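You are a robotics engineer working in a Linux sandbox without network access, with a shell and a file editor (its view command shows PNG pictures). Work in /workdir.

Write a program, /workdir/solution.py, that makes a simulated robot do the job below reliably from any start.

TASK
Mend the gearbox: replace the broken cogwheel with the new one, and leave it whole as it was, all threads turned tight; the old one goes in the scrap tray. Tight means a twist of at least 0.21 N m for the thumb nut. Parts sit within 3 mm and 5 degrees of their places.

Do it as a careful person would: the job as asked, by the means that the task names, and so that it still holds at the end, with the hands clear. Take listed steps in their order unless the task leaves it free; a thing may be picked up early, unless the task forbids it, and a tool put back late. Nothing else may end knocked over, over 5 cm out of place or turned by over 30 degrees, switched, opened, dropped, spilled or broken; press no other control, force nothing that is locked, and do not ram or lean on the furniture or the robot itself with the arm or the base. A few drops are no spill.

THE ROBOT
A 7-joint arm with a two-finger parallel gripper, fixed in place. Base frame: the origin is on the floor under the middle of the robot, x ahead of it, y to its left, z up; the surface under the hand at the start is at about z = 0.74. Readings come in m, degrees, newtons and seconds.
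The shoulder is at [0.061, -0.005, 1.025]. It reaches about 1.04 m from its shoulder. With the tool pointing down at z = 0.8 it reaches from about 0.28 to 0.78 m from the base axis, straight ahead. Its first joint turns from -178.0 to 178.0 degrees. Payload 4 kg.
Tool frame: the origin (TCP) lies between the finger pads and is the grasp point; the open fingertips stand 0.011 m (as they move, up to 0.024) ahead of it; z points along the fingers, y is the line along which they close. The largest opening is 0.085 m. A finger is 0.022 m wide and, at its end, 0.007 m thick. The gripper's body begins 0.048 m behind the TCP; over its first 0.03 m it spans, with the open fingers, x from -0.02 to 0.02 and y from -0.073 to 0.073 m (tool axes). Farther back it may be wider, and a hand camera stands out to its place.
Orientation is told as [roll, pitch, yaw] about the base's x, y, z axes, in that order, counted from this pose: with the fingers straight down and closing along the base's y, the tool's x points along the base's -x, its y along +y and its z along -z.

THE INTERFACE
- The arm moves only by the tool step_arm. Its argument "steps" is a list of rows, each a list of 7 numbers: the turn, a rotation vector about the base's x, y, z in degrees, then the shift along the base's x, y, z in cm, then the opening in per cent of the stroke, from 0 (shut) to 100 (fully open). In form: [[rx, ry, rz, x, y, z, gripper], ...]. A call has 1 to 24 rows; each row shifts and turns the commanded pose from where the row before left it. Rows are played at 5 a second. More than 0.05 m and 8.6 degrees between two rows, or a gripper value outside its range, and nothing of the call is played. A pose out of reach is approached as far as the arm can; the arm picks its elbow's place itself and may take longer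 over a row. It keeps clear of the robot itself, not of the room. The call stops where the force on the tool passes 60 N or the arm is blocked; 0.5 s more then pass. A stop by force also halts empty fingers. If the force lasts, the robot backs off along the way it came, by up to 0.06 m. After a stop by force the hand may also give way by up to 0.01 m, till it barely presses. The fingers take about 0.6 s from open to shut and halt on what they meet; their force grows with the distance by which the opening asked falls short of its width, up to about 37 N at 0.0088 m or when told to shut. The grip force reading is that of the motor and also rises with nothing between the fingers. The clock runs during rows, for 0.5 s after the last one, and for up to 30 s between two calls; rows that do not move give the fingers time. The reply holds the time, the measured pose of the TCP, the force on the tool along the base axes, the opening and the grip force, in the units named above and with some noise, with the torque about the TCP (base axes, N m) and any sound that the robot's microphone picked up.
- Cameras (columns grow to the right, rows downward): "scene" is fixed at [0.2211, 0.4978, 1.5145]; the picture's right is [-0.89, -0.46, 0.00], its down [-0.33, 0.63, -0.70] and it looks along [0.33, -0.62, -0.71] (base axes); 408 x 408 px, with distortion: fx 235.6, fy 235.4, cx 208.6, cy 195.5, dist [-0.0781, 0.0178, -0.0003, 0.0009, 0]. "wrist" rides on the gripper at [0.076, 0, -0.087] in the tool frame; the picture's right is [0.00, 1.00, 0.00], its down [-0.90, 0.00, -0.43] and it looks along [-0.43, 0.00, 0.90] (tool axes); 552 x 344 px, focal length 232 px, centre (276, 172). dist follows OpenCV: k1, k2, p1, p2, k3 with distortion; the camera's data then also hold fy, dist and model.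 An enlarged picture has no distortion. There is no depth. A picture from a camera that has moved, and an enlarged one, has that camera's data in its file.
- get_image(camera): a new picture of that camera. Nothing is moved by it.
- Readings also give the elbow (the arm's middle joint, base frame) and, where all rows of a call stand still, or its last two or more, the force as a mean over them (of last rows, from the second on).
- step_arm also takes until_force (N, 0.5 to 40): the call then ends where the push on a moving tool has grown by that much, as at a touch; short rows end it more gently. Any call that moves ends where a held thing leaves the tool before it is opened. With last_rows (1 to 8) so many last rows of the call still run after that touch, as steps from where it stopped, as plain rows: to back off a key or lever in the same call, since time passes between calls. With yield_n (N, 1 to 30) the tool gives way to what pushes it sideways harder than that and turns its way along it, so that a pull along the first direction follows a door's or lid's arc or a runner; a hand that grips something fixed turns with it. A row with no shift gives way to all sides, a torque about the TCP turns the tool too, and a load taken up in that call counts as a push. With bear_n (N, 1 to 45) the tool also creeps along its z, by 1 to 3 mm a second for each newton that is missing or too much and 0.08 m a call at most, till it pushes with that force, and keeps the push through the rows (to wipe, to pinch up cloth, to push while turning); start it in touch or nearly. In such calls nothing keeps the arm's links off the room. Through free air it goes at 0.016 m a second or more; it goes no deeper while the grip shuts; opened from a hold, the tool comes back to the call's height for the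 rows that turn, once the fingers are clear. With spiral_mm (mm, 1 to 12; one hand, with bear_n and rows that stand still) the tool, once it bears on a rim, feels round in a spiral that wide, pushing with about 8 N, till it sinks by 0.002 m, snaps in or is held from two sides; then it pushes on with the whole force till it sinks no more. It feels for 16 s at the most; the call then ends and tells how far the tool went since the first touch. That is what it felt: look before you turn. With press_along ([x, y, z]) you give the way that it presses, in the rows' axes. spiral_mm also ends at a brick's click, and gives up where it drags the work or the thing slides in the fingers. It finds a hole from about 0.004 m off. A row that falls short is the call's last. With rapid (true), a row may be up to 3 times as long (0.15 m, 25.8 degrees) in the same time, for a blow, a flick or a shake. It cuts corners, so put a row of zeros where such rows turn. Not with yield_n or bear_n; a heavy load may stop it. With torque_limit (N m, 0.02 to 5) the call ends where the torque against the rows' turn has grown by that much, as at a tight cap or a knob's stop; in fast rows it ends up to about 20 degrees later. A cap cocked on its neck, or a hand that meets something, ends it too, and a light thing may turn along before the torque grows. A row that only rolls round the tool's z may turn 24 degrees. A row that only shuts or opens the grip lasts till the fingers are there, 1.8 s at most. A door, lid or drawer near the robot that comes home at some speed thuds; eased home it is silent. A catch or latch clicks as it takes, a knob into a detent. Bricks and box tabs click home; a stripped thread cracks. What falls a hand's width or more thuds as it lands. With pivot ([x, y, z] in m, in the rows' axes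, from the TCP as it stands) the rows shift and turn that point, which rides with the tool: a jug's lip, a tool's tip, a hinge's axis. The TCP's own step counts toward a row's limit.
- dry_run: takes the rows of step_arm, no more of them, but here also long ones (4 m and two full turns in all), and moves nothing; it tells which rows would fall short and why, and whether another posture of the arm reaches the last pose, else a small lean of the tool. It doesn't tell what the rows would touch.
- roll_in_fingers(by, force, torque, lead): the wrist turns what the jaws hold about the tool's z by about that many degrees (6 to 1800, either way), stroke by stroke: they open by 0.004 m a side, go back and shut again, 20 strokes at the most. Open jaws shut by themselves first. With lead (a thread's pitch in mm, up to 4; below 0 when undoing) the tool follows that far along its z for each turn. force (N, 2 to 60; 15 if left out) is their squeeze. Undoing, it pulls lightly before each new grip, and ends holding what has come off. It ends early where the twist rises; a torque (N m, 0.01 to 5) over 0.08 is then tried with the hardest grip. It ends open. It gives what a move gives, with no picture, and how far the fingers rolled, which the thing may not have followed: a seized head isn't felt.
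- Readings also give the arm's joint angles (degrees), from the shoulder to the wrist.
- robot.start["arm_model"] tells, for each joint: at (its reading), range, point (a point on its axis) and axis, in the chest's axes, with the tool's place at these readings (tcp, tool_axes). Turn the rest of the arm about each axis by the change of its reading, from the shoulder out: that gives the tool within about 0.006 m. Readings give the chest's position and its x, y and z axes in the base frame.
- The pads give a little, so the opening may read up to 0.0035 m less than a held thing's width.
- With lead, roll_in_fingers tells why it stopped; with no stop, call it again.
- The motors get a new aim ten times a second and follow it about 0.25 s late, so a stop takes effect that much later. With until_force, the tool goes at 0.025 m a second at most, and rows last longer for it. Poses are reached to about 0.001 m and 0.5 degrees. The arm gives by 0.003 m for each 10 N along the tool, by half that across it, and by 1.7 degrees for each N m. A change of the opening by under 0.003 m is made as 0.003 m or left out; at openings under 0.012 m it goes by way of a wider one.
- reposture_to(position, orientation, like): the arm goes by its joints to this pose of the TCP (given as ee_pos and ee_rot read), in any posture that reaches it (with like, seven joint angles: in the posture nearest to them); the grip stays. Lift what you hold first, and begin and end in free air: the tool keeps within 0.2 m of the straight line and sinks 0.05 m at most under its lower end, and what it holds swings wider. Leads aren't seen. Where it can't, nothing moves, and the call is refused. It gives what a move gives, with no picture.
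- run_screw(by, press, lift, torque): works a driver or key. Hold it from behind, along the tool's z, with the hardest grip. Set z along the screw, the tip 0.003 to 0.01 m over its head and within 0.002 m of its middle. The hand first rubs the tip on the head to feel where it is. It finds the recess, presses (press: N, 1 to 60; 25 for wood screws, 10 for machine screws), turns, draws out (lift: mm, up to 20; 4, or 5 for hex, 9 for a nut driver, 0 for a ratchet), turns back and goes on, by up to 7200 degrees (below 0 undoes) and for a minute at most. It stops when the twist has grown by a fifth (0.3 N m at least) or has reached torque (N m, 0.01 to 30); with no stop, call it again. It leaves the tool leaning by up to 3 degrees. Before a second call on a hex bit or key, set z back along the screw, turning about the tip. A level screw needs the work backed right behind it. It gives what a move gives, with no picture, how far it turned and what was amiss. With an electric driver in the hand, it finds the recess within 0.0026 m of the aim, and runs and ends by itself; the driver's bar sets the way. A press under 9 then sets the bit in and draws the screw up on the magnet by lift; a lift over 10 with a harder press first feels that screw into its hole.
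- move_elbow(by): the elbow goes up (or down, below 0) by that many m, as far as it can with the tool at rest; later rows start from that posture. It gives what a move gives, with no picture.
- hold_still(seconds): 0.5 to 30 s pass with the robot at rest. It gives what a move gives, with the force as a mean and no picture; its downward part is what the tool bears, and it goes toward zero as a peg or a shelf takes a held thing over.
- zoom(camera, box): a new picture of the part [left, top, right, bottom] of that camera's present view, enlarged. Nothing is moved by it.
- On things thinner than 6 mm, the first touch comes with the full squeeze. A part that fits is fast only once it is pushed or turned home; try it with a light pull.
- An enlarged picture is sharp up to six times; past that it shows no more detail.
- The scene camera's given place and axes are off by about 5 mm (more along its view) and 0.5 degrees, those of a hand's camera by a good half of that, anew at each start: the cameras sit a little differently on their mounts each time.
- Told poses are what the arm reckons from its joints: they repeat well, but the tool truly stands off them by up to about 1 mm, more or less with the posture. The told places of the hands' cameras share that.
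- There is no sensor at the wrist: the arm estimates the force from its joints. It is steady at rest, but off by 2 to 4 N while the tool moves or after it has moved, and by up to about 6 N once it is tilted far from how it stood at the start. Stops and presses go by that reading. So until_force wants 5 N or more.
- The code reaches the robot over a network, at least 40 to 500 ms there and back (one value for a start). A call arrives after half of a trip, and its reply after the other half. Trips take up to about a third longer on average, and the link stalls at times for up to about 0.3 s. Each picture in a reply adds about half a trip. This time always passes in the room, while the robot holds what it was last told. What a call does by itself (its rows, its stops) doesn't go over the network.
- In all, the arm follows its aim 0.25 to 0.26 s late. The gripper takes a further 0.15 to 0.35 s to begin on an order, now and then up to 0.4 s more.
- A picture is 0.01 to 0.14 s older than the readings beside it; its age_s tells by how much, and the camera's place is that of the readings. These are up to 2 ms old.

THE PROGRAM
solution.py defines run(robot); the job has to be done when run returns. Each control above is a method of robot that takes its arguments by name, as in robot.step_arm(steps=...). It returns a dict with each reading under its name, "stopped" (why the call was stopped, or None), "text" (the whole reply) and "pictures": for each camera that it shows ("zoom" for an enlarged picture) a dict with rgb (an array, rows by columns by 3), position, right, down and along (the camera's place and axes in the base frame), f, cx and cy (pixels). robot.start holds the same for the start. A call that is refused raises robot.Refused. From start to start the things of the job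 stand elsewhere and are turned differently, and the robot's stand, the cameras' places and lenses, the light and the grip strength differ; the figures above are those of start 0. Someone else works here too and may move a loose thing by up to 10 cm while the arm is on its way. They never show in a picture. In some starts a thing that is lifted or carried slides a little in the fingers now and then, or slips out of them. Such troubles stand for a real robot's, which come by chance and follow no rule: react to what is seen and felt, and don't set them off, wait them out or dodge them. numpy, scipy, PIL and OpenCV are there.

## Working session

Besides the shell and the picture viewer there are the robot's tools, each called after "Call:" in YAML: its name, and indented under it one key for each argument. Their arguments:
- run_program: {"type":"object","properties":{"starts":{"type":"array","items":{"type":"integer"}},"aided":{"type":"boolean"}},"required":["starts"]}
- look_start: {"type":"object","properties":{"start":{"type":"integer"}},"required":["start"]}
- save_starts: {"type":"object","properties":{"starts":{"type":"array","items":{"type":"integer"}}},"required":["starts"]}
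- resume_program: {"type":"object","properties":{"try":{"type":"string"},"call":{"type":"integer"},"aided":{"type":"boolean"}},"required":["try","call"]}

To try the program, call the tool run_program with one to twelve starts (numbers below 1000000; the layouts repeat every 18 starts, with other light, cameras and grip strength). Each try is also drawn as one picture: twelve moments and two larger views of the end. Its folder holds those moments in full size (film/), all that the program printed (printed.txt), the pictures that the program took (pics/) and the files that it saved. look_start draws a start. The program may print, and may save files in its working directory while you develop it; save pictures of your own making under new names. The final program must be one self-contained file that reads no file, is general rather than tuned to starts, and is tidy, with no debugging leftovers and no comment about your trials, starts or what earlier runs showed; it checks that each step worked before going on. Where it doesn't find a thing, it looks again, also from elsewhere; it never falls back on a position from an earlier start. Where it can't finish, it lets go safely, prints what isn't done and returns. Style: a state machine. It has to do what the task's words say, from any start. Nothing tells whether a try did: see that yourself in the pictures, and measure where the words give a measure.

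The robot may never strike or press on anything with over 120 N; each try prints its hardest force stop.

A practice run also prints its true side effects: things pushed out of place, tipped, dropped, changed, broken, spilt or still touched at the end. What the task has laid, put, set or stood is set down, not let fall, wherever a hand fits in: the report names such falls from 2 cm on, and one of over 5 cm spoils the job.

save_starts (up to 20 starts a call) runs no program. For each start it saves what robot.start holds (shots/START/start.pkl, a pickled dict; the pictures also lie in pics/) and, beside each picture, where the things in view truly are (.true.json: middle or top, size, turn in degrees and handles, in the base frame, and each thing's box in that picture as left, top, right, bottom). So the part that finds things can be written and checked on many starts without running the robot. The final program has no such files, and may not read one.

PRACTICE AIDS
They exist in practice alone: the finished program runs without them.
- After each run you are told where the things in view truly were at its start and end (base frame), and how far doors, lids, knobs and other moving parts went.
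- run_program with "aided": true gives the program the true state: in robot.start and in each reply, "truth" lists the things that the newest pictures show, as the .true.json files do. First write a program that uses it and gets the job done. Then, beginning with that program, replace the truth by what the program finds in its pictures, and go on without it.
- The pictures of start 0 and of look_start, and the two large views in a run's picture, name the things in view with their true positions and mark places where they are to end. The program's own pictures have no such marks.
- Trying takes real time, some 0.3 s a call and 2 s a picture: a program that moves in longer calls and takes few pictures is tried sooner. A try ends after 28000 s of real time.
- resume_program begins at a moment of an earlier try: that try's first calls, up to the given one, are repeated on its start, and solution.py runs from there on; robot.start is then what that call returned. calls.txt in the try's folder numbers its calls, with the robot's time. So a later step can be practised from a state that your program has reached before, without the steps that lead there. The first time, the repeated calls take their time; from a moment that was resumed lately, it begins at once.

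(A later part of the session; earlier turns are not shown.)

```bash
cd /workdir; sed -n 1,400p src/g_job.py
```

```text
@dataclass(eq=False)
class Part:
    """A part of the gearbox. Its measures are in mm."""
    name: str
    shape: Shape
    along: float           # its seat, along the base plate from the middle
    up: float              # its seat, over the table
    entry: float           # the top of its pin or stud, over the seat
    pinch: float           # where it is gripped, over its foot
    width: float           # its width there
    swivel: float          # how far, in degrees, the hand may come from aside
    mesh: float = 0.0      # how far over the seat its teeth can land on its neighbour's
    lies: Pose = None      # where it was last seen; None while it is in its seat

    def __post_init__(self):
        self.trim = np.zeros(2)
        self.pad = tip_ahead(self.width * MM) - 6 * MM
        self.grip = self.pinch * MM + self.pad


SURVEY = [(0.5, 0.4), (0.55, 0.2), (0.55, 0.0), (0.55, -0.2)]
SURVEY_AGAIN = [(0.42, 0.52), (0.6, 0.3), (0.62, 0.1), (0.62, -0.1), (0.55, -0.33)]
SURVEY_HEIGHT = TABLE + 0.31
CARRY = TABLE + 0.097      # the lowest point of a carried part clears the gearbox here
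STAND_OFF = 0.025
HOVER = 0.043
DRAG = 0.028
RIM = 0.017                # how far the fingers reach over a gear's rim
TRAY_FLOOR = 4 * MM
PITCH = 1.25 * MM
SWING = 150.0              # the wrist's stroke to either side of its middle
TWISTS = (0.3, 0.26, 0.23)
NUDGES = [(0, 0), (0, 0), (1.2, 0), (-1.2, 0), (0, 1.2), (0, -1.2)]
SWIVELS = {sign * angle: turn([0, sign * angle, 0]) for angle in (*range(0, 20, 2), *range(20, 181, 5))
           for sign in (1, -1)}
UPRIGHTS = [(-115, 56, 9), (115, 56, 9), (-115, 74, 4), (115, 74, 4), (-52.2, 30, 22.5), (-52.2, 80, 9),
            (8.4, 64, 4), (61.2, 64, 4), (61.2, 30, 9)]     # what stays on the base plate: along, top, radius
HAND_BODY = [((-56, -20), 21, (-80, -125)), ((60, 104), 21, (-76, -120)), ((-21, 21), 73, (-50, -105)),
             ((-40, 40), 40, (-98, -170))]                  # blocks behind the fingers: x, half the width, z
TRIES = 12


def hand_points(width):
    """Points all over the hand, in the tool's frame, while it closes on a thing of this width."""
    shares = [np.array([1 - share, share]) for share in np.linspace(0, 1, 4)]
    blend = np.array([np.kron(np.kron(a, b), c) for a in shares for b in shares for c in shares])
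    fingers = np.concatenate([hand_blocks(width) * [0.92, 1, 1], hand_blocks(width + 0.02)])
    body = [[[x * MM, y * MM, z * MM] for z in zs for x in xs for y in (-half, half)] for xs, half, zs in HAND_BODY]
    return (blend @ np.concatenate([fingers, body])).reshape(-1, 3)


def clearance(points, prisms):
    """How far the points stay off the table and these prisms. Room above a thing counts fourfold."""
    room = 4 * (points[:, 2].min() - TABLE)
    for a, b, radius in prisms:
        aside = distance_to_line(points[:, :2], a[:2], b[:2]) - radius
        room = min(room, np.maximum(aside, 4 * (points[:, 2] - max(a[2], b[2]))).min())
    return room


class Job:
    """The state machine: each state is a method that returns the next one."""

    def __init__(self, robot):
        self.robot, self.hand = robot, Hand(robot)
        wheel = Part('hand wheel', WHEEL, -52.2, 70, 10, 7.9, 43, 180)
        nuts = [Part('thumb nut', NUT, along, 66, 8, 7.6, 27.5, 180) for along in (-115, 115)]
        bar = Part('bearing bar', BAR, 0, 56, 24, 7.3, 32, 20)
        gear = Part('output gear', OUTPUT_GEAR, 61.2, 30, 34, 18, 21, 30, mesh=11)
        self.old = Part('broken cogwheel', OLD_COG, 8.4, 18, 46, 31.5, 21, 30, mesh=10)
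        self.new = replace(self.old, name='new cogwheel', shape=NEW_COG)
        self.new.trim = self.old.trim
        self.parts = [wheel, *nuts, bar, gear, self.old, self.new]
        self.moves = ([(part, self.park) for part in (wheel, *nuts, bar, gear)] + [(self.old, self.scrap)]
                      + [(part, self.insert) for part in (self.new, gear, bar, *nuts, wheel)])
        self.views = self.bench = self.clutter = self.gearbox = self.tray = None
        self.part = self.deliver = self.hold = None
        self.width = 0.0    # of the part where it is gripped, in mm
        self.spots, self.blocked, self.missed, self.leads, self.tries = {}, [], [], None, 0

    def run(self):
        state = self.survey
        while state:
            try:
                state = state()
            except Dropped:
                state = self.recover
            except (Stuck, self.robot.Refused) as why:
                state = self.give_up(why)

    def next_move(self):
        if not self.moves:
            return self.inspect
        self.part, self.deliver = self.moves[0]
        self.missed, self.leads, self.tries = [], None, 0
        return self.approach

    def finish_move(self):
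        self.moves.pop(0)
        return self.next_move

    def count_try(self):
        self.tries += 1
        if self.tries > TRIES:
            raise Stuck(f'too many tries with the {self.part.name}')

    # Finding the way round the bench

    def overview(self, places):
        views = []
        for place in places:
            self.hand.travel(at_height(place, TABLE), -90.0, SURVEY_HEIGHT)
            views.append(self.hand.look())
        return views

    def survey(self):
        try:
            self.hand.reading = self.robot.reposture_to(position=[*SURVEY[0], SURVEY_HEIGHT], orientation=[0, 0, -90],
                                                        like=[38, 30, 0, 65, 0, 85, 50])
            self.hand.resync(-90.0)
        except self.robot.Refused:
            pass
        self.views = self.overview(SURVEY)
        self.bench = Bench(self.views)
        return self.calibrate

    def sighted(self, shape):
        """Sightings of a shape in the survey, and then in new pictures from elsewhere."""
        yield from sightings(self.views, shape, self.bench.white)[:3]
        yield from sightings(self.overview(SURVEY_AGAIN), shape, self.bench.white)[:3]

    def calibrate(self):
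        """Looks at the gearbox from three sides, for its exact pose and for the camera's seat on the hand."""
        hand = self.hand
        for guess in self.sighted(PLATE):
            middle = nearest(guess.yaw, 90, hand.easy_yaw(guess.at))
            views = []
            for yaw in (middle + 90, middle, middle - 90):
                hand.travel(guess.at, yaw, TABLE + 0.18)
                views.append(hand.look())
            results = []
            for flip in (0, 180):
                near = Pose(guess.at, spin(guess.yaw + flip))
                a, b = (candidates(view, WHOLE_GEARBOX, near, 0.04, range(-5, 6), 2 * MM)[0] for view in views[::2])
                mount = hand.mount + np.r_[(b.at - a.at) / 2 @ views[0].tool.axes / MM, 0, 0, 0]
                between = Pose((a.at + b.at) / 2, spin(heading(a.axes[:, 0] + b.axes[:, 0])))
                pose = fit(views, WHOLE_GEARBOX, between, [20, 20, 0, 0, 0, 5], mount, (4, 3, 2, 1.5, 1, 1))
                dark = max(colour_share(view, WHEEL, Pose(pose.point(-52.2, 70)), self.bench.white) for view in views)
                results.append((pose.score * (dark > 0.5), pose, mount))
                for view in views:
                    view.seat(hand.mount)
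            score, pose, mount = max(results, key=lambda result: result[0])
            if score > 0.62:
                self.gearbox, hand.mount = pose, mount
                return self.plan
        raise Stuck('the gearbox was not found')

    def plan(self):
        """Notes where the tray and the new cogwheel are, and shares out the bare table among the parts."""
        for view in self.views:
            view.seat(self.hand.mount)
        self.tray, self.new.lies = (next(self.sighted(shape), None) for shape in (TRAY, NEW_COG))
        if self.tray is None or self.new.lies is None:
            raise Stuck('the scrap tray or the new cogwheel was not found')
        self.clutter = self.bench.clutter([(self.gearbox.point(-95), self.gearbox.point(95), 0.1),
                                           (self.tray.at, self.tray.at, 0.11), (*[self.new.lies.at] * 2, 0.07)])
        for part in sorted(self.parts[:5], key=lambda part: -part.shape.radius):
            self.spots[part] = self.free_spot(part)
        return self.next_move

    def seat(self, part):
        return Pose(self.gearbox.point(part.along + part.trim[0], part.up, part.trim[1]), self.gearbox.axes)

    def place(self, part):
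        return part.lies or self.seat(part)

    def work_yaw(self):
        """The fingers close across the gearbox."""
        return nearest(self.gearbox.yaw, 180, self.hand.easy_yaw(self.gearbox.at))

    def solids(self, but):
        """All that is known to stand on the table but one part, as prisms."""
        gearbox = self.gearbox
        rim = [self.tray.point(68 * a, 30, 60 * b) for a, b in ((1, 1), (1, -1), (-1, -1), (-1, 1), (1, 1))]
        return ([(gearbox.point(-122, 18, side), gearbox.point(122, 18, side), 0.017) for side in (-33, 0, 33)]
                + [(gearbox.point(along, top), gearbox.point(along, top), r * MM) for along, top, r in UPRIGHTS]
                + [(a, b, 0.004) for a, b in zip(rim, rim[1:])]
                + [prism for part in self.parts if part is not but for prism in part.shape.prisms(self.place(part))])

    def free_spot(self, part):
        """A place on the table with room for the part and the open hand, near the gearbox and in easy reach."""
        bench = self.bench
        taken = [(self.gearbox.point(-95), self.gearbox.point(95), 0.062), (self.tray.at, self.tray.at, 0.08)]
        taken += [(at, at, 0.04) for at in self.blocked]
        taken += [prism for other, spot in self.spots.items() for prism in other.shape.prisms(spot)]
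        room = bench.room(self.solids(part) + taken)
        out = np.linalg.norm(bench.points - self.hand.shoulder[:2], axis=2)
        cost = (0.1 * np.linalg.norm(bench.points - self.seat(part).at[:2], axis=2)
                + 2 * np.maximum(out - (self.hand.span - 0.06), 0) + 2 * np.maximum(0.4 - out, 0))
        best = (-np.inf, None)
        for turned in (0, -20, 20, -40, 40, -60, 60, 90) if part.shape is BAR else (0,):
            axes = spin(self.gearbox.yaw + turned)
            margin = room - max(0.042, part.shape.radius * (part.shape is not BAR) + 0.01)
            if part.shape is BAR:
                for along in np.linspace(-0.125, 0.125, 11):
                    margin = np.minimum(margin, bench.value(room, bench.points + along * axes[:2, 0]) - 0.025)
            merit = np.minimum(margin, 0.03) - cost - abs(turned) * 5e-5
            index = np.unravel_index(np.argmax(merit), merit.shape)
            if merit[index] > best[0] and margin[index] > -0.008:
                best = merit[index], Pose([*bench.points[index], TABLE], axes)
        if best[1] is None:
            raise Stuck(f'there is no room on the table for the {part.name}')
        return best[1]

    def check_gearbox(self):
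        """Looks whether the gearbox stands where it stood; if not, finds it anew. Tells whether it has moved."""
        hand, before = self.hand, self.gearbox
        pose = fit([hand.look()], PLATE.edges, before, [3, 3, 0, 0, 0, 1])
        if pose.score > 0.25 and np.linalg.norm(pose.at - before.at) < 3 * MM:
            return False
        point, yaw = hand.aim, hand.yaw
        for _ in range(2):
            across = nearest(self.gearbox.yaw + 90, 180, hand.easy_yaw(self.gearbox.at))
            hand.travel(self.gearbox.at + 0.04 * spin(across)[:, 0], across, TABLE + 0.24)
            view = hand.look()
            for guess in sightings([view], PLATE, self.bench.white)[:1]:
                pose = locate(view, PLATE, guess, 0.015, self.bench.white) or self.gearbox
                turned = nearest(pose.yaw - self.gearbox.yaw, 180, 0)
                if np.linalg.norm(pose.at - self.gearbox.at) > 1.5 * MM or abs(turned) > 0.7:
                    self.gearbox = Pose(pose.at, spin(self.gearbox.yaw + turned))
        hand.travel(point, yaw, point[2])
        return self.gearbox is not before

    def choose(self, options, about, rise, tightest):
        """Of poses of the tool and their costs, the best one that the arm can take and that leaves the hand room."""
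        points, prisms = hand_points(self.width * MM), self.solids(self.part)
        points = np.vstack([points, points[::3] - STAND_OFF * UP])
        costed = [(cost + 0.03 * angle_between(tool.axes, about), tool) for cost, tool in options]
        best = (np.inf, None)
        for cost, tool in sorted(costed, key=lambda option: option[0]):
            if cost < best[0] and self.hand.can_take(tool, rise):
                placed = tool.at + points @ tool.axes.T
                room = clearance(placed, prisms)
                risk = np.max(self.bench.value(self.clutter, placed) + TABLE - placed[:, 2])
                cost += max(5 - room / MM, 0) + 10 * max(2 - (room - tightest) / MM, 0) + max(risk / MM, 0)
                if room > tightest and cost < best[0]:
                    best = cost, tool
        return best[1]

    # Taking a part

    def grips(self, pose):
        """Ways to take a part that lies loose: rolled about its axis, swivelled about the pads, slid along it."""
        part = self.part
        first = self.work_yaw() - (self.gearbox.yaw if part.shape is BAR else pose.yaw)
        for rolled in range(0, 1 if part.shape is BAR else 360, 15):
            straight = pose.axes @ spin(first + rolled) @ DOWN
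            for angle, swivel in SWIVELS.items():
                axes = straight @ swivel
                if abs(angle) > part.swivel or axes[2, 2] > -0.5:
                    continue
                cost = abs(angle) + self.shunned(pose, axes)
                for slide in range(-6, 7, 2):
                    if not part.mesh or slide >= 0.19 * abs(angle) - 1:
                        tool = Pose(pose.point(0, part.pinch + slide) - part.pad * axes[:, 2], axes)
                        yield cost + 5 * abs(slide), tool

    def rim_grips(self, pose):
        """Ways to take a gear that stands steeply or lies on its back: by its faces, at the rim."""
        for rolled in range(0, 360, 10):
            for side in (1, -1):
                tool = pose @ Pose(np.zeros(3), spin(rolled)) @ self.rim_hold(side).inverse
                for angle in (0, 6, -6, 12, -12):
                    pads = tip_ahead(DISC * MM) - RIM / 2
                    leaning = tool @ Pose(pads * UP, turn([angle, 0, 0])) @ Pose(-pads * UP)
                    yield (180 - leaning.slope) / 2 + abs(angle) + self.shunned(pose, leaning.axes), leaning

    def rim_hold(self, side):
        ahead = tip_ahead(DISC * MM) - RIM + self.part.shape.radius
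        return Pose([0, -side * DISC / 2 * MM, ahead], turn([-side * 90, 0, 0]))

    def shunned(self, pose, axes):
        """A cost for grips like those that have missed the part at this place."""
        return 50 * sum(np.linalg.norm(pose.at - at) < 0.01 and angle_between(axes, tried) < 20
                        for at, tried in self.missed)

    def best_grip(self):
        part, about = self.part, tool_axes(self.work_yaw(), (0, 0))
        self.width = part.width
        if part.lies:
            tool = self.choose(self.grips(part.lies), about, STAND_OFF, 0.0)
            if tool is None and part.mesh:
                self.width = DISC
                tool = self.choose(self.rim_grips(part.lies), about, STAND_OFF, 0.0)
            return tool
        seat = self.seat(part)
        tilt = self.hand.lean(seat.at + (part.grip + (part.entry + 3) * MM) * UP)
        axes = tool_axes(self.work_yaw(), tilt)
        return Pose(seat.point(0, part.pinch + 0.2 * np.linalg.norm(tilt)) - part.pad * axes[:, 2], axes)

    def see(self, pose, radius):
        """The part's exact pose if it is still within `radius` of `pose`."""
        shape = self.part.shape
        view = self.hand.look(pose.point(0, 0.6 * shape.height / MM), shape.radius + 0.014)
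        return locate(view, shape, pose, radius, self.bench.white)

    def approach(self):
        """Goes over the part and looks whether it is still there."""
        part, hand = self.part, self.hand
        tool = self.best_grip()
        hand.rise(TRAVEL)
        hand.opening = (self.width + 20) / 85 * 100
        hand.travel(self.place(part).at, tool and yaw_and_tilt(tool.axes, hand.easy_yaw(tool.at))[0])
        if not part.lies:
            self.check_gearbox()
        elif not self.leads:
            seen = self.see(part.lies, 0.018)
            if seen is None:
                return self.search
            part.lies = seen
        return self.grasp

    def grasp(self):
        """Comes down to just over the part, looks again, feels the rest of the way and closes."""
        part, hand = self.part, self.hand
        pose, tool = self.place(part), self.best_grip()
        if tool is None:
            return self.tip if part.mesh and pose.slope > 170 else self.drag
        back = Pose(-STAND_OFF * UP)
        if not hand.descend(tool @ back):
            return self.miss
        seen = pose if self.leads and part.lies else self.see(pose, 0.008)
        if seen is None:
            return self.search
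        self.leads = None
        if part.lies:
            part.lies = seen
        else:
            part.trim[:] = ((seen.at - self.gearbox.point(part.along)) @ self.gearbox.axes)[:2] / MM
        turned = seen.axes @ pose.axes.T if part.shape is BAR else np.eye(3)
        tool = Pose(seen.at + turned @ (tool.at - pose.at), turned @ tool.axes)
        if not hand.settle((tool @ back).at, *yaw_and_tilt(tool.axes, hand.yaw)) or hand.feel(tool.at):
            return self.miss
        hand.jaws(0)
        if abs(hand.width - self.width * MM) > 3 * MM:
            return self.miss
        hand.holding, self.hold, self.missed = hand.width, hand.pose.inverse @ seen, []
        if self.width == DISC:
            self.hold = self.rim_hold(np.sign(self.hold.axes[1, 2]))
        on_stud = part.shape is NUT and np.linalg.norm((seen.at - self.seat(part).at)[:2]) < 3 * MM
        return self.unscrew if on_stud and seen.slope < 0.5 else self.lift

    def miss(self):
        """The grip was no good: the hand backs off, and will try another."""
        hand = self.hand
        self.missed.append((self.place(self.part).at, hand.axes))
        hand.jaws((self.width + 20) * MM)
        hand.back_off(STAND_OFF)
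        self.leads = None
        return self.search

    def drag(self):
        """The fingers have no room round the part: shut, they bear on it and draw it out into the open."""
        part, hand = self.part, self.hand
        pose, prisms = part.lies, self.solids(part)
        middle = pose.point(0, part.shape.height / 2 / MM)
        outline = (pose.at + part.shape.edges[:, :3] @ pose.axes.T) * [1, 1, 0] + (TABLE + 0.012) * UP
        pull = max((DRAG * spin(way)[:, 0] for way in range(0, 360, 20)), key=lambda way: clearance(outline + way, prisms))
        top = 2 * middle[2] - pose.at[2] - part.shape.lowest(pose.axes) + tip_ahead(0)
        hand.jaws(0)
        hand.travel(middle, nearest(heading(pull), 180, hand.easy_yaw(middle)))
        if hand.feel(at_height(middle, top - 0.02)) and hand.tcp[2] < top + 0.005:
            hand.move(hand.aim + pull, tilt=hand.tilt, pace=0.004, bear_n=8)
            hand.resync(hand.yaw)
        hand.rise(TRAVEL)
        self.leads = None
        return self.search

    def tip(self):
        """A gear stands on its hub: the shut fingers press its far rim down, so that the near one rises."""
        hand, pose = self.hand, self.part.lies
        outward = heading(pose.at - hand.shoulder)
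        rim = pose.at + (self.part.shape.radius - 0.012) * spin(outward)[:, 0]
        hand.jaws(0)
        hand.travel(rim, outward - 90)
        hand.feel(at_height(rim, TABLE + 0.012 + tip_ahead(0)))
        hand.rise(TRAVEL, pace=0.01)
        self.leads = None
        return self.search

    def unscrew(self):
        hand = self.hand
        end, top = hand.easy_yaw(hand.aim) + SWING, hand.aim[2] + self.part.entry * MM
        for _ in range(16):
            stroke = end - hand.yaw
            hand.roll(stroke, min(PITCH * stroke / 360, top - hand.aim[2]))
            if hand.tug():
                return self.lift
```

```bash
cd /workdir; sed -n 400,780p src/g_job.py
```

```text
                return self.lift
            hand.jaws(0.036)
            hand.roll(-2 * SWING)
            self.close_on_nut()
        raise Stuck('a thumb nut does not come off')

    def close_on_nut(self):
        self.hand.jaws(0)
        self.hand.holding = self.width * MM

    def lift(self):
        """Draws the part straight up, gently as long as it may be on a pin, stub or stud."""
        part, hand = self.part, self.hand
        start, part.lies = hand.aim, self.held
        if not hand.shift((part.entry + 12) * MM, pace=0.005):
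            hand.move(start, tilt=hand.tilt, until_force=8)
            return self.miss
        hand.rise(CARRY + self.hang(hand.axes), pace=0.025)
        return self.deliver

    # Looking for a part that is not where it was

    def recover(self):
        """The part has slipped out of the fingers."""
        self.part.lies = Pose(at_height(self.hand.tcp, TABLE))
        self.hand.jaws((self.width + 20) * MM)
        self.leads = None
        return self.search

    def views_round(self, point, radius=None, turned=0):
        """Pictures of a place from four sides."""
        hand = self.hand
        out = at_height(point - hand.shoulder, 0)
        middle = hand.shoulder + out * np.clip(1, *np.array([0.36, 0.74]) / np.linalg.norm(out))
        easy = hand.easy_yaw(middle)
        hand.rise(TRAVEL)
        hand.opening = 100.0
        views = []
        for yaw in easy + turned + np.array([135, 45, -45, -135]) * (1 if hand.yaw > easy else -1):
            hand.travel(middle - 0.04 * spin(yaw)[:, 0], yaw, TABLE + 0.16)
            views.append(hand.look(point, radius))
        return views

    def examine(self, pose):
        """The part's exact pose near this one, and which way up it is, from enlarged pictures; or None."""
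        shape = self.part.shape
        views = self.views_round(pose.point(0, shape.height / 2 / MM), shape.radius + 0.012)
        return next(iter(fallen(views, shape, [pose], self.bench.white)), None)

    def look_around(self, near, turned=0):
        """The poses in which the part is found round a place."""
        part, white = self.part, self.bench.white
        middle = at_height(near.at, TABLE)
        views = self.views_round(middle, turned=turned)
        known = [self.place(other) for other in self.parts if other.shape is part.shape and other is not part]
        guesses = [near, self.seat(part), *rough_poses(views, part.shape, middle, white)]
        for pose in fallen(views, part.shape, guesses, white):
            if len(known) < 3 and all(np.linalg.norm((pose.at - other.at)[:2]) > 0.02 for other in known):
                known.append(pose)
                yield from filter(None, [self.examine(pose)])

    def possible_poses(self):
        """Where the missing part may be: round its last place first, and then all over the table."""
        last = self.place(self.part)
        yield from self.look_around(last)
        yield from self.look_around(last, 15)
        for sighting in sightings(self.overview(SURVEY + SURVEY_AGAIN), self.part.shape, self.bench.white)[:3]:
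            if np.linalg.norm(self.bench.nearest_bare(sighting.at) - sighting.at) < 0.05:
                yield from self.look_around(sighting)
        for way in range(0, 360, 60):
            yield from self.look_around(Pose(self.bench.nearest_bare(last.at + 0.19 * spin(way)[:, 0])))

    def search(self):
        part = self.part
        if self.leads is None:
            self.count_try()
            self.leads = self.possible_poses()
        lead = next(self.leads, None)
        if lead is None:
            raise Stuck(f'the {part.name} was not found where it can be taken')
        in_seat = np.linalg.norm(lead.at - self.seat(part).at) < 2.5 * MM and lead.slope < 0.5
        part.lies = None if in_seat else lead
        return self.approach

    # Carrying a part and putting it down

    @property
    def held(self):
        return self.hand.pose @ self.hold

    @property
    def skew(self):
        """How far the held part's axis is off the tool's."""
        return 180 - self.hold.slope

    def hang(self, axes):
        """How far the held part reaches below the TCP with the tool turned like this."""
        return -(axes @ self.hold.at)[2] - self.part.shape.lowest(axes @ self.hold.axes)

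    def check_hold(self):
        """Measures how the part sits in the fingers, where it may have slid. Tells whether it could be made out."""
        shape, pad = self.part.shape, self.part.pad * UP
        view = self.hand.look(self.held.point(0, 0.6 * shape.height / MM), shape.radius + 0.012)
        changes = [Pose(slide * MM * UP) for slide in (0, 3.5, -3.5, 7, -7, 10.5, -10.5)]
        changes += [Pose(pad, SWIVELS[angle]) @ Pose(-pad) for angle in (10, -10, 20, -20)]
        best = None
        for change in changes:
            pose = locate(view, shape, view.tool @ change @ self.hold, 0.012, self.bench.white, loose=4.0)
            if pose and (best is None or pose.score > best.score + 0.02):
                best = pose
            if best and best.score > 0.85:
                break
        if best:
            self.hold = view.tool.inverse @ best
        return best is not None

    def carry(self, point, yaw=None):
        hand = self.hand
        hand.travel(point, yaw, CARRY + max(self.hang(hand.axes), self.hang(tool_axes(hand.yaw, (0, 0)))))

    def rests(self, spot):
        """Ways to put the held part down: upright, nearly so, or as a step towards that on its side or back."""
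        shape, hand, by_rim = self.part.shape, self.hand, self.width == DISC
        level = tilted(-tilt_of(hand.axes @ self.hold.axes[:, 2])) @ hand.axes
        first = spot.yaw - heading(level @ self.hold.axes[:, 0]) if shape is BAR else 0
        outward = spin(heading(spot.at - hand.shoulder))[:, 0]
        for rolled in range(0, 360, 180 if shape is BAR else 15):
            straight = spin(first + rolled) @ level
            for angle, swivel in SWIVELS.items():
                if abs(angle) <= (45 if by_rim else 30) or (angle % 90 == 0 and not shape.period):
                    axes = straight @ (spin(90) @ swivel @ spin(-90) if by_rim else swivel)
                    up = axes @ self.hold.axes[:, 2]
                    middle = axes @ self.hold.point(0, shape.height / 2 / MM)
                    yield (abs(angle) * shape.radius / 0.015 + 30 * (abs(angle) == 90) * (up @ outward),
                           Pose(at_height(spot.at - middle, spot.at[2] + self.hang(axes)), axes))

    def lower_onto(self, spot):
        """Carries the part to a spot, feels it down and lets go. Tells whether it met nothing else on the way."""
        part, hand = self.part, self.hand
        self.carry(spot.at)
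        if self.skew < 25:
            self.check_hold()
        tool = self.choose(self.rests(spot), hand.axes, HOVER, -0.024)
        if tool is None or not hand.descend(Pose(tool.at + HOVER * UP, tool.axes)):
            return False
        if not hand.feel(at_height(hand.aim, tool.at[2] - 0.015), 6.0) or hand.tcp[2] > tool.at[2] + 0.008:
            return False
        held = self.held
        part.lies = held if held.slope > 55 else Pose(at_height(held.at, spot.at[2]), spin(held.yaw))
        self.let_go()
        return True

    def let_go(self):
        hand = self.hand
        hand.jaws((self.width + 16) * MM)
        hand.back_off(0.03)
        hand.rise(TABLE + 0.11, rest=1)

    def set_down(self):
        """Puts the part on a free spot of the table. Tells whether it is then seen to stand there upright."""
        part = self.part
        while True:
            spot = self.spots.pop(part, None) or self.free_spot(part)
            if self.lower_onto(spot):
                break
            self.count_try()
            self.blocked.append(spot.at)
        if part.lies.slope > 55:
            return False
        self.hand.travel(part.lies.at)
        seen = self.see(part.lies, 0.018)
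        if seen and self.skew > 25:
            seen = self.examine(seen)
        part.lies = seen or part.lies
        return seen is not None and seen.slope < 0.5

    def park(self):
        return self.finish_move if self.set_down() else self.search

    def regrip(self):
        self.count_try()
        return self.approach if self.set_down() else self.search

    def find_tray(self):
        """Looks at the tray from its side, so that the hand doesn't hide it."""
        def leads():
            yield self.tray
            yield from sightings([self.hand.look()], TRAY, self.bench.white)[:1]
            yield from sightings(self.overview(SURVEY[::-1]), TRAY, self.bench.white)[:2]

        for lead in leads():
            yaw = self.hand.easy_yaw(lead.at)
            side = np.sign((self.gearbox.at - lead.at) @ spin(yaw)[:, 1])
            self.hand.travel(lead.at + spin(yaw) @ [0.025, 0.11 * side, 0], yaw, CARRY + self.old.grip)
            view = self.hand.look()
            tray = locate(view, TRAY, lead, 0.035, self.bench.white, turned=90)
            if tray:
                self.tray = tray
                return view
        raise Stuck('the scrap tray was not found')

    def in_tray(self):
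        view = self.find_tray()
        pose = locate(view, OLD_COG, Pose(self.tray.at + TRAY_FLOOR * UP), 0.03, self.bench.white)
        self.old.lies = pose or self.old.lies
        return pose is not None

    def scrap(self):
        if self.skew > 10:
            return self.regrip
        self.find_tray()
        if not self.lower_onto(Pose(self.tray.at + TRAY_FLOOR * UP)):
            self.count_try()
            return self.scrap
        return self.finish_move if self.in_tray() else self.search

    # Fitting a part

    def hold_is_fit(self):
        aside, out = (2.5, 3) if self.part.shape is NUT else (7, 5)
        x, _, z = self.hold.at
        return self.skew < 5 and abs(x) < aside * MM and abs(z - self.part.grip) < out * MM

    def pose_for(self, foot):
        """The tool's place, yaw and tilt that hold the part level and in line with the gearbox, its foot at `foot`."""
        yaw = self.work_yaw()
        if self.part.shape is BAR:
            yaw += nearest(self.gearbox.yaw - heading(tool_axes(yaw, (0, 0)) @ self.hold.axes[:, 0]), 180, 0)
        tilt = -tilt_of(tool_axes(yaw, (0, 0)) @ self.hold.axes[:, 2]) * (self.skew > 1)
        for _ in range(2):
            tilt = self.hand.lean(foot - tool_axes(yaw, tilt) @ self.hold.at, tilt)
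        return foot - tool_axes(yaw, tilt) @ self.hold.at, yaw, tilt

    def insert(self):
        """Holds the part over its pin or stud, looks how it is held, and feels it down."""
        part, hand = self.part, self.hand
        if not self.hold_is_fit():
            return self.regrip
        self.carry(self.seat(part).at, self.work_yaw())
        if self.check_gearbox():
            self.carry(self.seat(part).at, self.work_yaw())
        seat = self.seat(part)
        for along, across in NUDGES:
            if not self.check_hold() or not self.hold_is_fit():
                return self.regrip
            over = seat.point(along, part.entry + 5, across)
            hand.settle(*self.pose_for(over))
            gap = self.sink(seat)
            if part.shape is NUT and gap < part.entry + 0.8:
                return self.screw
            if part.shape is WHEEL and gap < 4:
                return self.press
            if gap < 1.8:
                return self.release
            hand.shift(over[2] - self.held.at[2], pace=0.01, rest=1)
        return self.regrip

    def sink(self, seat):
        """Feels the part down, turning it by thirds of a tooth where teeth meet. Tells how many mm it stays short."""
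        part, hand = self.part, self.hand
        line = hand.aim
        for _ in range(6):
            hand.feel(at_height(line, hand.tcp[2] - (self.held.at[2] - seat.at[2]) - 0.006), 8.0)
            gap = (self.held.at[2] - seat.at[2]) / MM
            if not 1.8 <= gap < part.mesh + 2.5 or not part.mesh:
                break
            hand.move(at_height(line, hand.tcp[2] + 2.5 * MM), tilt=hand.tilt)
            axis = hand.aim + hand.axes @ self.hold.at
            step = spin(0.3 * part.shape.period)
            line = axis + step @ (hand.aim - axis)
            hand.move(line, hand.yaw + 0.3 * part.shape.period, (step @ [*hand.tilt, 0])[:2])
        return gap

    def screw(self):
        """Starts the nut on its thread, tries it with a tug, and runs it down."""
        part, hand = self.part, self.hand
        seat = self.seat(part)
        middle, tilt = hand.easy_yaw(seat.at), hand.lean(seat.point(0, part.entry + 2) + part.grip * UP)
        height = hand.tcp[2]
        for push in (1.5, 2.5, 3.5):
            hand.move(at_height(hand.aim, height + 2 * MM), tilt=hand.tilt)
            hand.roll(middle + SWING - hand.yaw)
            hand.move(at_height(hand.aim, height - push * MM), tilt=hand.tilt)
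            hand.roll(-2 * SWING, -PITCH * 2 * SWING / 360)
            hand.shift(push * MM)
            if not hand.tug():
                break
        else:
            hand.shift(0.01)
            return self.regrip
        part.lies = None
        home = seat.point(0, part.pinch + 1.5) + part.pad * tilted(tilt) @ UP
        left = part.entry * MM - PITCH * 2 * SWING / 360
        while left > 0:
            hand.jaws(0.036)
            hand.roll(middle + SWING - hand.yaw)
            hand.settle(home + left * UP, tilt=tilt)
            self.close_on_nut()
            drop = min(left, PITCH * 2 * SWING / 360)
            hand.roll(-drop / PITCH * 360, -drop)
            left -= drop
        hand.jaws(0.036)
        hand.roll(middle - hand.yaw)
        hand.settle(home, tilt=tilt)
        return self.tighten

    def tighten(self):
        hand = self.hand
        for twist in TWISTS:
            place, yaw, tilt = hand.aim, hand.yaw, hand.tilt
            hand.reading = self.robot.roll_in_fingers(by=360, force=37, torque=twist, lead=PITCH / MM)
            tight = 'rose to the torque' in hand.reading['text']
            hand.resync(yaw)
            hand.jaws(0.04)
            if tight:
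                return self.release
            hand.move(place, yaw, tilt)
        raise Stuck('a thumb nut does not get tight')

    def press(self):
        """Pushes the hand wheel onto its stub until it snaps and stands a tug."""
        hand = self.hand
        height = hand.tcp[2]
        for push in (13, 17, 21):
            hand.move(at_height(hand.aim, height - push * MM), tilt=hand.tilt, pace=0.003, rest=1)
            hand.move(at_height(hand.aim, hand.tcp[2]), tilt=hand.tilt, rest=1)
            if not hand.tug():
                return self.release
        hand.shift(0.02)
        return self.regrip

    def release(self):
        """Lets go of the fitted part and looks whether it sits in its place."""
        self.part.lies = None
        seat = self.seat(self.part)
        self.let_go()
        self.hand.travel(seat.at, self.work_yaw())
        seen = self.see(seat, 0.006)
        return self.finish_move if seen and np.linalg.norm(seen.at - seat.at) < 2.5 * MM else self.search

    # The end

    def inspect(self):
        """A last look at the tray and at the gearbox."""
        if not self.in_tray():
            self.moves.append((self.old, self.scrap))
            return self.next_move
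        self.hand.opening = 100.0
        self.hand.travel(self.gearbox.at, nearest(self.work_yaw() + 90, 180, self.hand.yaw), TABLE + 0.18)
        whole = fit([self.hand.look()], WHOLE_GEARBOX, self.gearbox, [3, 3, 0, 0, 0, 1]).score > 0.5
        print('The gearbox is mended.' if whole else 'All parts are fitted, but the gearbox does not look whole.')
        return self.withdraw

    def give_up(self, why):
        print(f'Not finished: {why}.')
        for part, deliver in self.moves:
            print(f'Not done: {deliver.__name__} the {part.name}.')
        try:
            if self.hand.holding and self.part.lies:
                self.tries = 0
                self.set_down()
            self.hand.jaws(max(self.hand.width, 0.06))
            self.withdraw()
        except (Dropped, Stuck, self.robot.Refused):
            print('The hand could not be withdrawn.')

    def withdraw(self):
        self.hand.travel(at_height(SURVEY[2], TABLE), -90.0, SURVEY_HEIGHT)


def run(robot):
    Job(robot).run()
```

```bash
cd /workdir; cat src/b_shapes.py src/c_view.py src/e_bench.py
```

```text
# Shapes are lists of edge points: x, y, z over the foot, the outward normal of the edge's wall, the side on which
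# the edge shows (ALWAYS; NEAR: where its wall faces the camera; FAR: where it faces away), and from where it is seen.
ALWAYS, NEAR, FAR = 0, 1, -1
ANYWHERE, ABOVE, BELOW = 0, 1, -1


def ring(radius, z, side=ALWAYS, seen=ABOVE, at=0.0, count=40):
    angle = np.arange(count) * 2 * np.pi / count
    return np.array([[(at + radius * c) * MM, radius * s * MM, z * MM, c, s, side, seen]
                     for c, s in zip(np.cos(angle), np.sin(angle))])


def rectangle(length, width, z, side=ALWAYS, corner=6.0):
    rows = []
    for sign in (1, -1):
        rows += [[x * MM, sign * width / 2 * MM, z * MM, 0, sign, side, ABOVE]
                 for x in np.linspace(corner - length / 2, length / 2 - corner, int(length / 6))]
        rows += [[sign * length / 2 * MM, y * MM, z * MM, sign, 0, side, ABOVE]
                 for y in np.linspace(corner - width / 2, width / 2 - corner, int(width / 4))]
    return np.array(rows)


def teeth(count, z):
    pitch = 1.25 * count
    tooth = [(pitch - 1.6, 1.78, 0.05), (pitch + 0.8, 1.15, 0.35)]
    rows = []
    for k in range(count):
        frame = spin(360 * k / count)[:2, :2]
        for radius, half, slope in tooth:
            rows += [[*(frame @ [radius * MM, sign * half * MM]), z * MM,
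                      *(frame @ [slope, sign * np.sqrt(1 - slope ** 2)]), ALWAYS, ABOVE] for sign in (1, -1)]
        gap = spin(360 * (k + 0.5) / count)[:2, 0]
        rows.append([*(gap * (pitch - 3.03) * MM), z * MM, *gap, ALWAYS, ABOVE])
    return np.array(rows)


def hub(z):
    return np.vstack([ring(10.65, z), ring(4.5, z, NEAR, count=24), ring(4.9, z, FAR, count=24)])


def drum(radius, bottom, top):
    return np.vstack([ring(radius, top, FAR), ring(radius, top, NEAR, ANYWHERE),
                      ring(radius, bottom, FAR, BELOW), ring(radius, bottom, NEAR, ANYWHERE)])


def shifted(edges, along, up):
    return edges + [along * MM, 0, up * MM, 0, 0, 0, 0]


@dataclass(frozen=True, eq=False)
class Shape:
    """How a thing looks."""
    edges: np.ndarray
    face: np.ndarray           # points that show its colour
    colour: tuple              # bounds of log(red/green), log(blue/green) and the brightness
    period: float              # the turn after which it looks the same, 0 if it is round
    cell: float                # the grid on which it is looked for
    mark: np.ndarray = None    # a round feature by which it is found when it has fallen
    steepest: float = 0.0      # the slope up to which it is looked for then
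    collar: float = 0.0        # how far its body begins over its foot
    over: Pose = None          # the move that turns it over, if it can be mistaken for that
    underside: 'Shape' = None  # how it looks then, if that hides its mark
    faintest: float = 0.2      # the lowest score of a sighting
    least: float = 0.55        # the lowest score of an exact fit
    plain: bool = False        # whether it is known by its silhouette alone

    @cached_property
    def radius(self):
        return np.linalg.norm(self.edges[:, :2], axis=1).max()

    @cached_property
    def height(self):
        return self.edges[:, 2].max()

    @cached_property
    def middle(self):
        return self.mark[:, :3].mean(axis=0)

    def lowest(self, axes):
        """How far its lowest point is over its foot when it is turned like this."""
        rims = np.vstack([self.edges[:, :3], self.edges[:, :3] * [1, 1, 0] + self.collar * UP, np.zeros(3)])
        return (rims @ axes[2]).min()

    def prisms(self, pose):
        """The room that it takes, level by level: the ends of a line on that level, and the radius round it."""
        half = 114 if self.period == 360 else 0
        return [(pose.point(-half, z / MM), pose.point(half, z / MM),
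                 np.linalg.norm(self.edges[self.edges[:, 2] == z, :2], axis=1).max() - half * MM)
                for z in np.unique(self.edges[:, 2])]


def gear(count, top, colour):
    """A toothed disc with a hub on it."""
    mirror, bore = np.array([1, 1, -1, 1, 1, 1, -1]), ring(4.5, DISC)
    edges = np.vstack([teeth(count, DISC), hub(top), shifted(np.vstack([teeth(count, DISC), bore]) * mirror, 0, DISC)])
    front = Shape(edges, ring(count - 1.5, DISC), colour, 360 / count, 1.2 * MM, hub(top), 90)
    return replace(front, over=Pose(DISC * MM * UP, DOWN),
                   underside=replace(front, edges=shifted(edges * mirror, 0, DISC), mark=bore))


DISC = 9.5
YELLOW = (-0.05, 0.45, -2.5, -0.2, 0.1, 1.1)
PLATE = Shape(np.vstack([rectangle(275.2, 99.8, 18, FAR), rectangle(274.6, 99.2, 0, NEAR)]), rectangle(255, 86, 18),
              (-0.5, -0.05, -0.4, -0.01, 0.08, 0.65), 180, 4 * MM, faintest=0.07, least=0.4)
TRAY = Shape(np.vstack([rectangle(141.5, 126.5, 29, FAR, 10), rectangle(140, 125, 0, NEAR, 10)]), ring(50, 4),
             YELLOW, 180, 3 * MM, faintest=0.15, least=0.45, plain=True)
BAR = Shape(np.vstack([rectangle(259.5, 31.9, 10), ring(9.65, 10, at=-52.2),
                       *(ring(5.15, 10, at=at, count=20) for at in (-115, 8.4, 61.2, 115))]), rectangle(240, 24, 10),
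            (-0.2, 0.2, -0.25, 0.2, 0.2, 1.1), 360, 2 * MM, ring(9.65, 10, at=-52.2), 45)
NUT_EDGES = np.vstack([drum(13.6, 4, 15), ring(5.1, 15, count=20), ring(8, 0, seen=BELOW),
                       ring(5.1, 0, seen=BELOW, count=20)])
NUT = Shape(NUT_EDGES, ring(9, 10), YELLOW, 0, 1.2 * MM, NUT_EDGES, 180, 4 * MM, Pose(19 * MM * UP, DOWN))
WHEEL_EDGES = np.vstack([ring(21.5, 14.5, FAR), ring(20.1, 16, NEAR, ANYWHERE), ring(21.5, 0.3, NEAR, ANYWHERE),
                         ring(21.5, 0.3, FAR, BELOW), ring(5.5, 0, seen=BELOW)])
WHEEL = Shape(WHEEL_EDGES, np.vstack([ring(16, 10), ring(6, 10)]), (-0.2, 0.2, -0.2, 0.25, 0.0, 0.48), 0, 1.2 * MM,
              WHEEL_EDGES, 180, over=Pose(16 * MM * UP, DOWN), faintest=0.16)
OUTPUT_GEAR = gear(28, 25, (-0.9, 0.05, 0.17, 2.0, 0.05, 1.1))
NEW_COG = gear(32, 37, (-0.09, 0.09, -0.1, 0.1, 0.3, 1.1))
OLD_COG = gear(32, 37, (0.07, 0.45, -0.9, -0.12, 0.08, 0.8))
WHOLE_GEARBOX = np.vstack([PLATE.edges, shifted(BAR.edges[np.abs(BAR.edges[:, 0] - 0.02) < 0.06], 0, 56),
                           *(shifted(NUT.edges[NUT.edges[:, 2] > 0.01], along, 66) for along in (-115, 115)),
                           shifted(WHEEL.edges[WHEEL.edges[:, 2] > 0.01], -52.2, 70)])


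def doubled(normals):
    """Directions as (cos, sin) of twice their angle, so that an edge counts the same from either side."""
    x, y = normals[..., 0], normals[..., 1]
    return np.stack([x * x - y * y, 2 * x * y], axis=-1)


def edge_field(image, valid):
    """The doubled direction of the edges in a picture, of length 1 where they are strong."""
    gradient = np.stack([cv2.Sobel(image, -1, *order) / 4 for order in ((1, 0), (0, 1))], axis=-1)
    weight = cv2.erode(valid.astype(np.uint8), None) / (np.sum(gradient ** 2, axis=(2, 3)) + 0.003)
    return (doubled(gradient).sum(axis=2) * weight[..., None]).astype(np.float32)


def match(field, offsets, normals, extent):
    """For each place in an edge field, how well edges at these offsets from it agree with the field."""
    stencil = np.zeros((2 * extent + 1, 2 * extent + 1, 2), np.float32)
    column, row = np.clip(np.rint(offsets).astype(int) + extent, 0, 2 * extent).T
    np.add.at(stencil, (row, column), doubled(normals))
    return cv2.matchTemplate(field, stencil, cv2.TM_CCORR)


class View:
    """A picture of the hand's camera. `mount` corrects the camera's seat: mm and degrees in tool axes."""

    def __init__(self, picture, reading, mount):
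        self.rgb = np.asarray(picture['rgb'], np.float32) / 255
        self.smooth = cv2.GaussianBlur(self.rgb, (0, 0), 0.8)
        self.f, self.centre = picture['f'], np.array([picture['cx'], picture['cy']]) - 0.5
        self.told = np.array(picture['position']), np.array([picture[k] for k in ('right', 'down', 'along')])
        self.tool = Pose(self.told[0] - attitude(reading) @ CAMERA_IN_TOOL, attitude(reading))
        self.seat(mount)
        self.clear = self.beside_fingers(reading['width'])

    def seat(self, mount):
        self.eye = self.told[0] + self.tool.axes @ mount[:3] * MM
        self.axes = self.told[1] @ turn(self.tool.axes @ mount[3:]).T

    def within(self, pose):
        """The same picture, reckoned in the frame of `pose`."""
        other = copy(self)
        other.eye, other.axes = (self.eye - pose.at) @ pose.axes, self.axes @ pose.axes
        return other

    def project(self, points):
        q = (points - self.eye) @ self.axes.T
        return self.centre + self.f * q[..., :2] / np.maximum(q[..., 2:], 0.01)

    def beside_fingers(self, width):
        mask = np.ones(self.rgb.shape[:2], np.uint8)
        palm = np.array([[x, y, -0.048] for x in (-0.03, 0.025) for y in (-0.04, 0.04)])
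        for corners in [*hand_blocks(width) + 1.5 * MM * UP, palm]:
            pixels = self.project(self.tool.at + corners @ self.tool.axes.T)
            cv2.fillConvexPoly(mask, cv2.convexHull(pixels.astype(np.int32)), 0)
        mask[:2] = mask[-2:] = mask[:, :2] = mask[:, -2:] = 0
        return mask

    @cached_property
    def field(self):
        return cv2.GaussianBlur(edge_field(self.rgb, self.clear), (0, 0), 0.9)

    @staticmethod
    def read(image, pixels, how=cv2.INTER_LINEAR):
        grid = np.asarray(pixels, np.float32)
        if grid.ndim == 2:
            return cv2.remap(image, grid[None], None, how)[0]
        return cv2.remap(image, grid, None, how)

    def sees(self, pixels):
        return self.read(self.clear, pixels, cv2.INTER_NEAREST) > 0

    def pixel_size(self, points):
        return np.maximum((points - self.eye) @ self.axes[2], 0.05) / self.f

    def plan(self, xs, ys, z):
        """The picture laid flat on the level z, rows along y and columns along x, and where it is valid."""
        points = np.dstack([*np.meshgrid(xs, ys), np.full((len(ys), len(xs)), z)])
        blur = 0.5 * (xs[1] - xs[0]) / self.pixel_size(points[len(ys) // 2, len(xs) // 2])
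        pixels = self.project(points)
        return self.read(cv2.GaussianBlur(self.rgb, (0, 0), float(np.clip(blur, 0.4, 6))), pixels), self.sees(pixels)

    def showing(self, edges, pose):
        """The edges' points and normals at a pose (or at a stack of turns), and which of them the camera can see."""
        axes = np.swapaxes(pose.axes, -1, -2)
        points, normals = pose.at + edges[:, :3] @ axes, edges[:, 3:5] @ axes[..., :2, :]
        facing = np.sum((self.eye - points) * normals, axis=-1) > 0
        open_to = np.sum((self.eye - points) * axes[..., 2:, :], axis=-1) * edges[:, 6] >= 0
        return points, normals, open_to & ((edges[:, 5] == ALWAYS) | (facing == (edges[:, 5] == NEAR)))

    def outline(self, edges, pose):
        """The edges in the picture: their pixels, their normals, and which of them show."""
        points, normals, shown = self.showing(edges, pose)
        pixels = self.project(points)
        along = self.project(points + np.cross(pose.axes[..., None, :, 2], normals) * 0.2 * MM) - pixels
        return pixels, along[..., ::-1] * [1, -1] / (np.linalg.norm(along, axis=-1, keepdims=True) + 1e-9), shown

    def trace(self, edges, pose, reach):
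        """Looks across each edge for the strongest step in colour within `reach`."""
        pixels, across, shown = self.outline(edges, pose)
        index = np.flatnonzero(shown & self.sees(pixels))
        if len(index) < 8:
            return None
        pixels, across = pixels[index], across[index]
        size = self.pixel_size(pose.at + edges[index, :3] @ pose.axes.T)
        span = np.maximum(reach / size, 1.5)
        offsets = np.linspace(-1, 1, 25) * span[:, None]
        line = pixels[:, None] + offsets[..., None] * across[:, None]

        def step(direction):
            ahead, behind = (self.read(self.smooth, line + s * direction[:, None]) for s in (1, -1))
            return np.linalg.norm(ahead - behind, axis=2)

        strength = np.maximum(step(across) - 0.7 * step(across[:, ::-1] * [1, -1]), 0) * self.sees(line)
        peak = np.zeros_like(strength)
        peak[:, 1:-1] = strength[:, 1:-1] * ((strength[:, 1:-1] >= strength[:, 2:])
                                             & (strength[:, 1:-1] > strength[:, :-2]))
        best = np.clip(np.argmax(np.sqrt(peak) * np.exp(-np.linspace(-1, 1, 25) ** 2), axis=1), 1, 23)
        rows = np.arange(len(best))
        a, b, c = (strength[rows, best + k] for k in (-1, 0, 1))
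        offset = offsets[rows, best] + np.clip(0.5 * (a - c) / np.minimum(a - 2 * b + c, -1e-6), -1, 1) * span / 12
        weight = np.clip((peak[rows, best] - 0.012) / 0.04, 0, 1)
        return index, pixels + offset[:, None] * across, across, weight, size


class Bench:
    """A map of the bare table top, drawn from pictures taken from above."""
    CELL = 4 * MM
    xs, ys = np.arange(0.3, 0.95, CELL), np.arange(-0.55, 0.7, CELL)

    def __init__(self, views):
        x, y = np.meshgrid(self.xs, self.ys)
        self.points = np.dstack([x, y])
        plans = [view.plan(self.xs, self.ys, TABLE) for view in views]
        ahead = (x > 0.48) & (x < 0.75) & (np.abs(y - 0.1) < 0.35)
        self.white = np.median(np.vstack([image[valid & ahead] for image, valid in plans]), axis=0)
        self.bare = np.zeros(x.shape, bool)
        slant = np.full(x.shape, np.inf)
        for view, (image, valid) in zip(views, plans):
            red, blue, bright = tints(cv2.GaussianBlur(image, (0, 0), 0.7), self.white)
            step = np.hypot(*np.gradient(np.log(bright + 0.05)))
            plain = valid & (np.abs(red) < 0.06) & (np.abs(blue) < 0.07) & (bright > 0.25) & (step < 0.035)
            labels, _ = ndimage.label(ndimage.binary_opening(plain, iterations=2))
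            sizes = np.bincount(labels.ravel())
            sizes[0] = 0
            inside = ndimage.binary_erosion(valid, iterations=4)
            here = np.where(inside, np.hypot(x - view.eye[0], y - view.eye[1] + 0.05), np.inf)
            self.bare = np.where(here < slant, (sizes * self.CELL ** 2 > 0.015)[labels], self.bare)
            slant = np.minimum(slant, here)
        holes, _ = ndimage.label(~self.bare)
        self.bare |= (np.bincount(holes.ravel()) < 6)[holes]

    def room(self, things):
        """The distance from each point to the nearest obstacle: the map's, or one of `things` (a, b, radius)."""
        room = ndimage.distance_transform_edt(np.pad(self.bare, 1))[1:-1, 1:-1] * self.CELL
        for a, b, radius in things:
            room = np.minimum(room, distance_to_line(self.points, a[:2], b[:2]) - radius)
        return room

    def clutter(self, known):
        """How high unknown things may rise at each point: the farther from the bare table, the higher."""
        clear = self.bare | ~np.maximum.accumulate(self.bare, axis=1)
        for a, b, radius in known:
            clear |= distance_to_line(self.points, a[:2], b[:2]) < radius
        return 1.4 * ndimage.distance_transform_edt(~clear) * self.CELL - 0.01

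    def nearest_bare(self, point):
        points = self.points[self.bare]
        return at_height(points[np.argmin(np.linalg.norm(points - point[:2], axis=1))], TABLE)

    def value(self, field, points):
        index = [(points[..., 1] - self.ys[0]) / self.CELL, (points[..., 0] - self.xs[0]) / self.CELL]
        return ndimage.map_coordinates(field, index, order=1)
```

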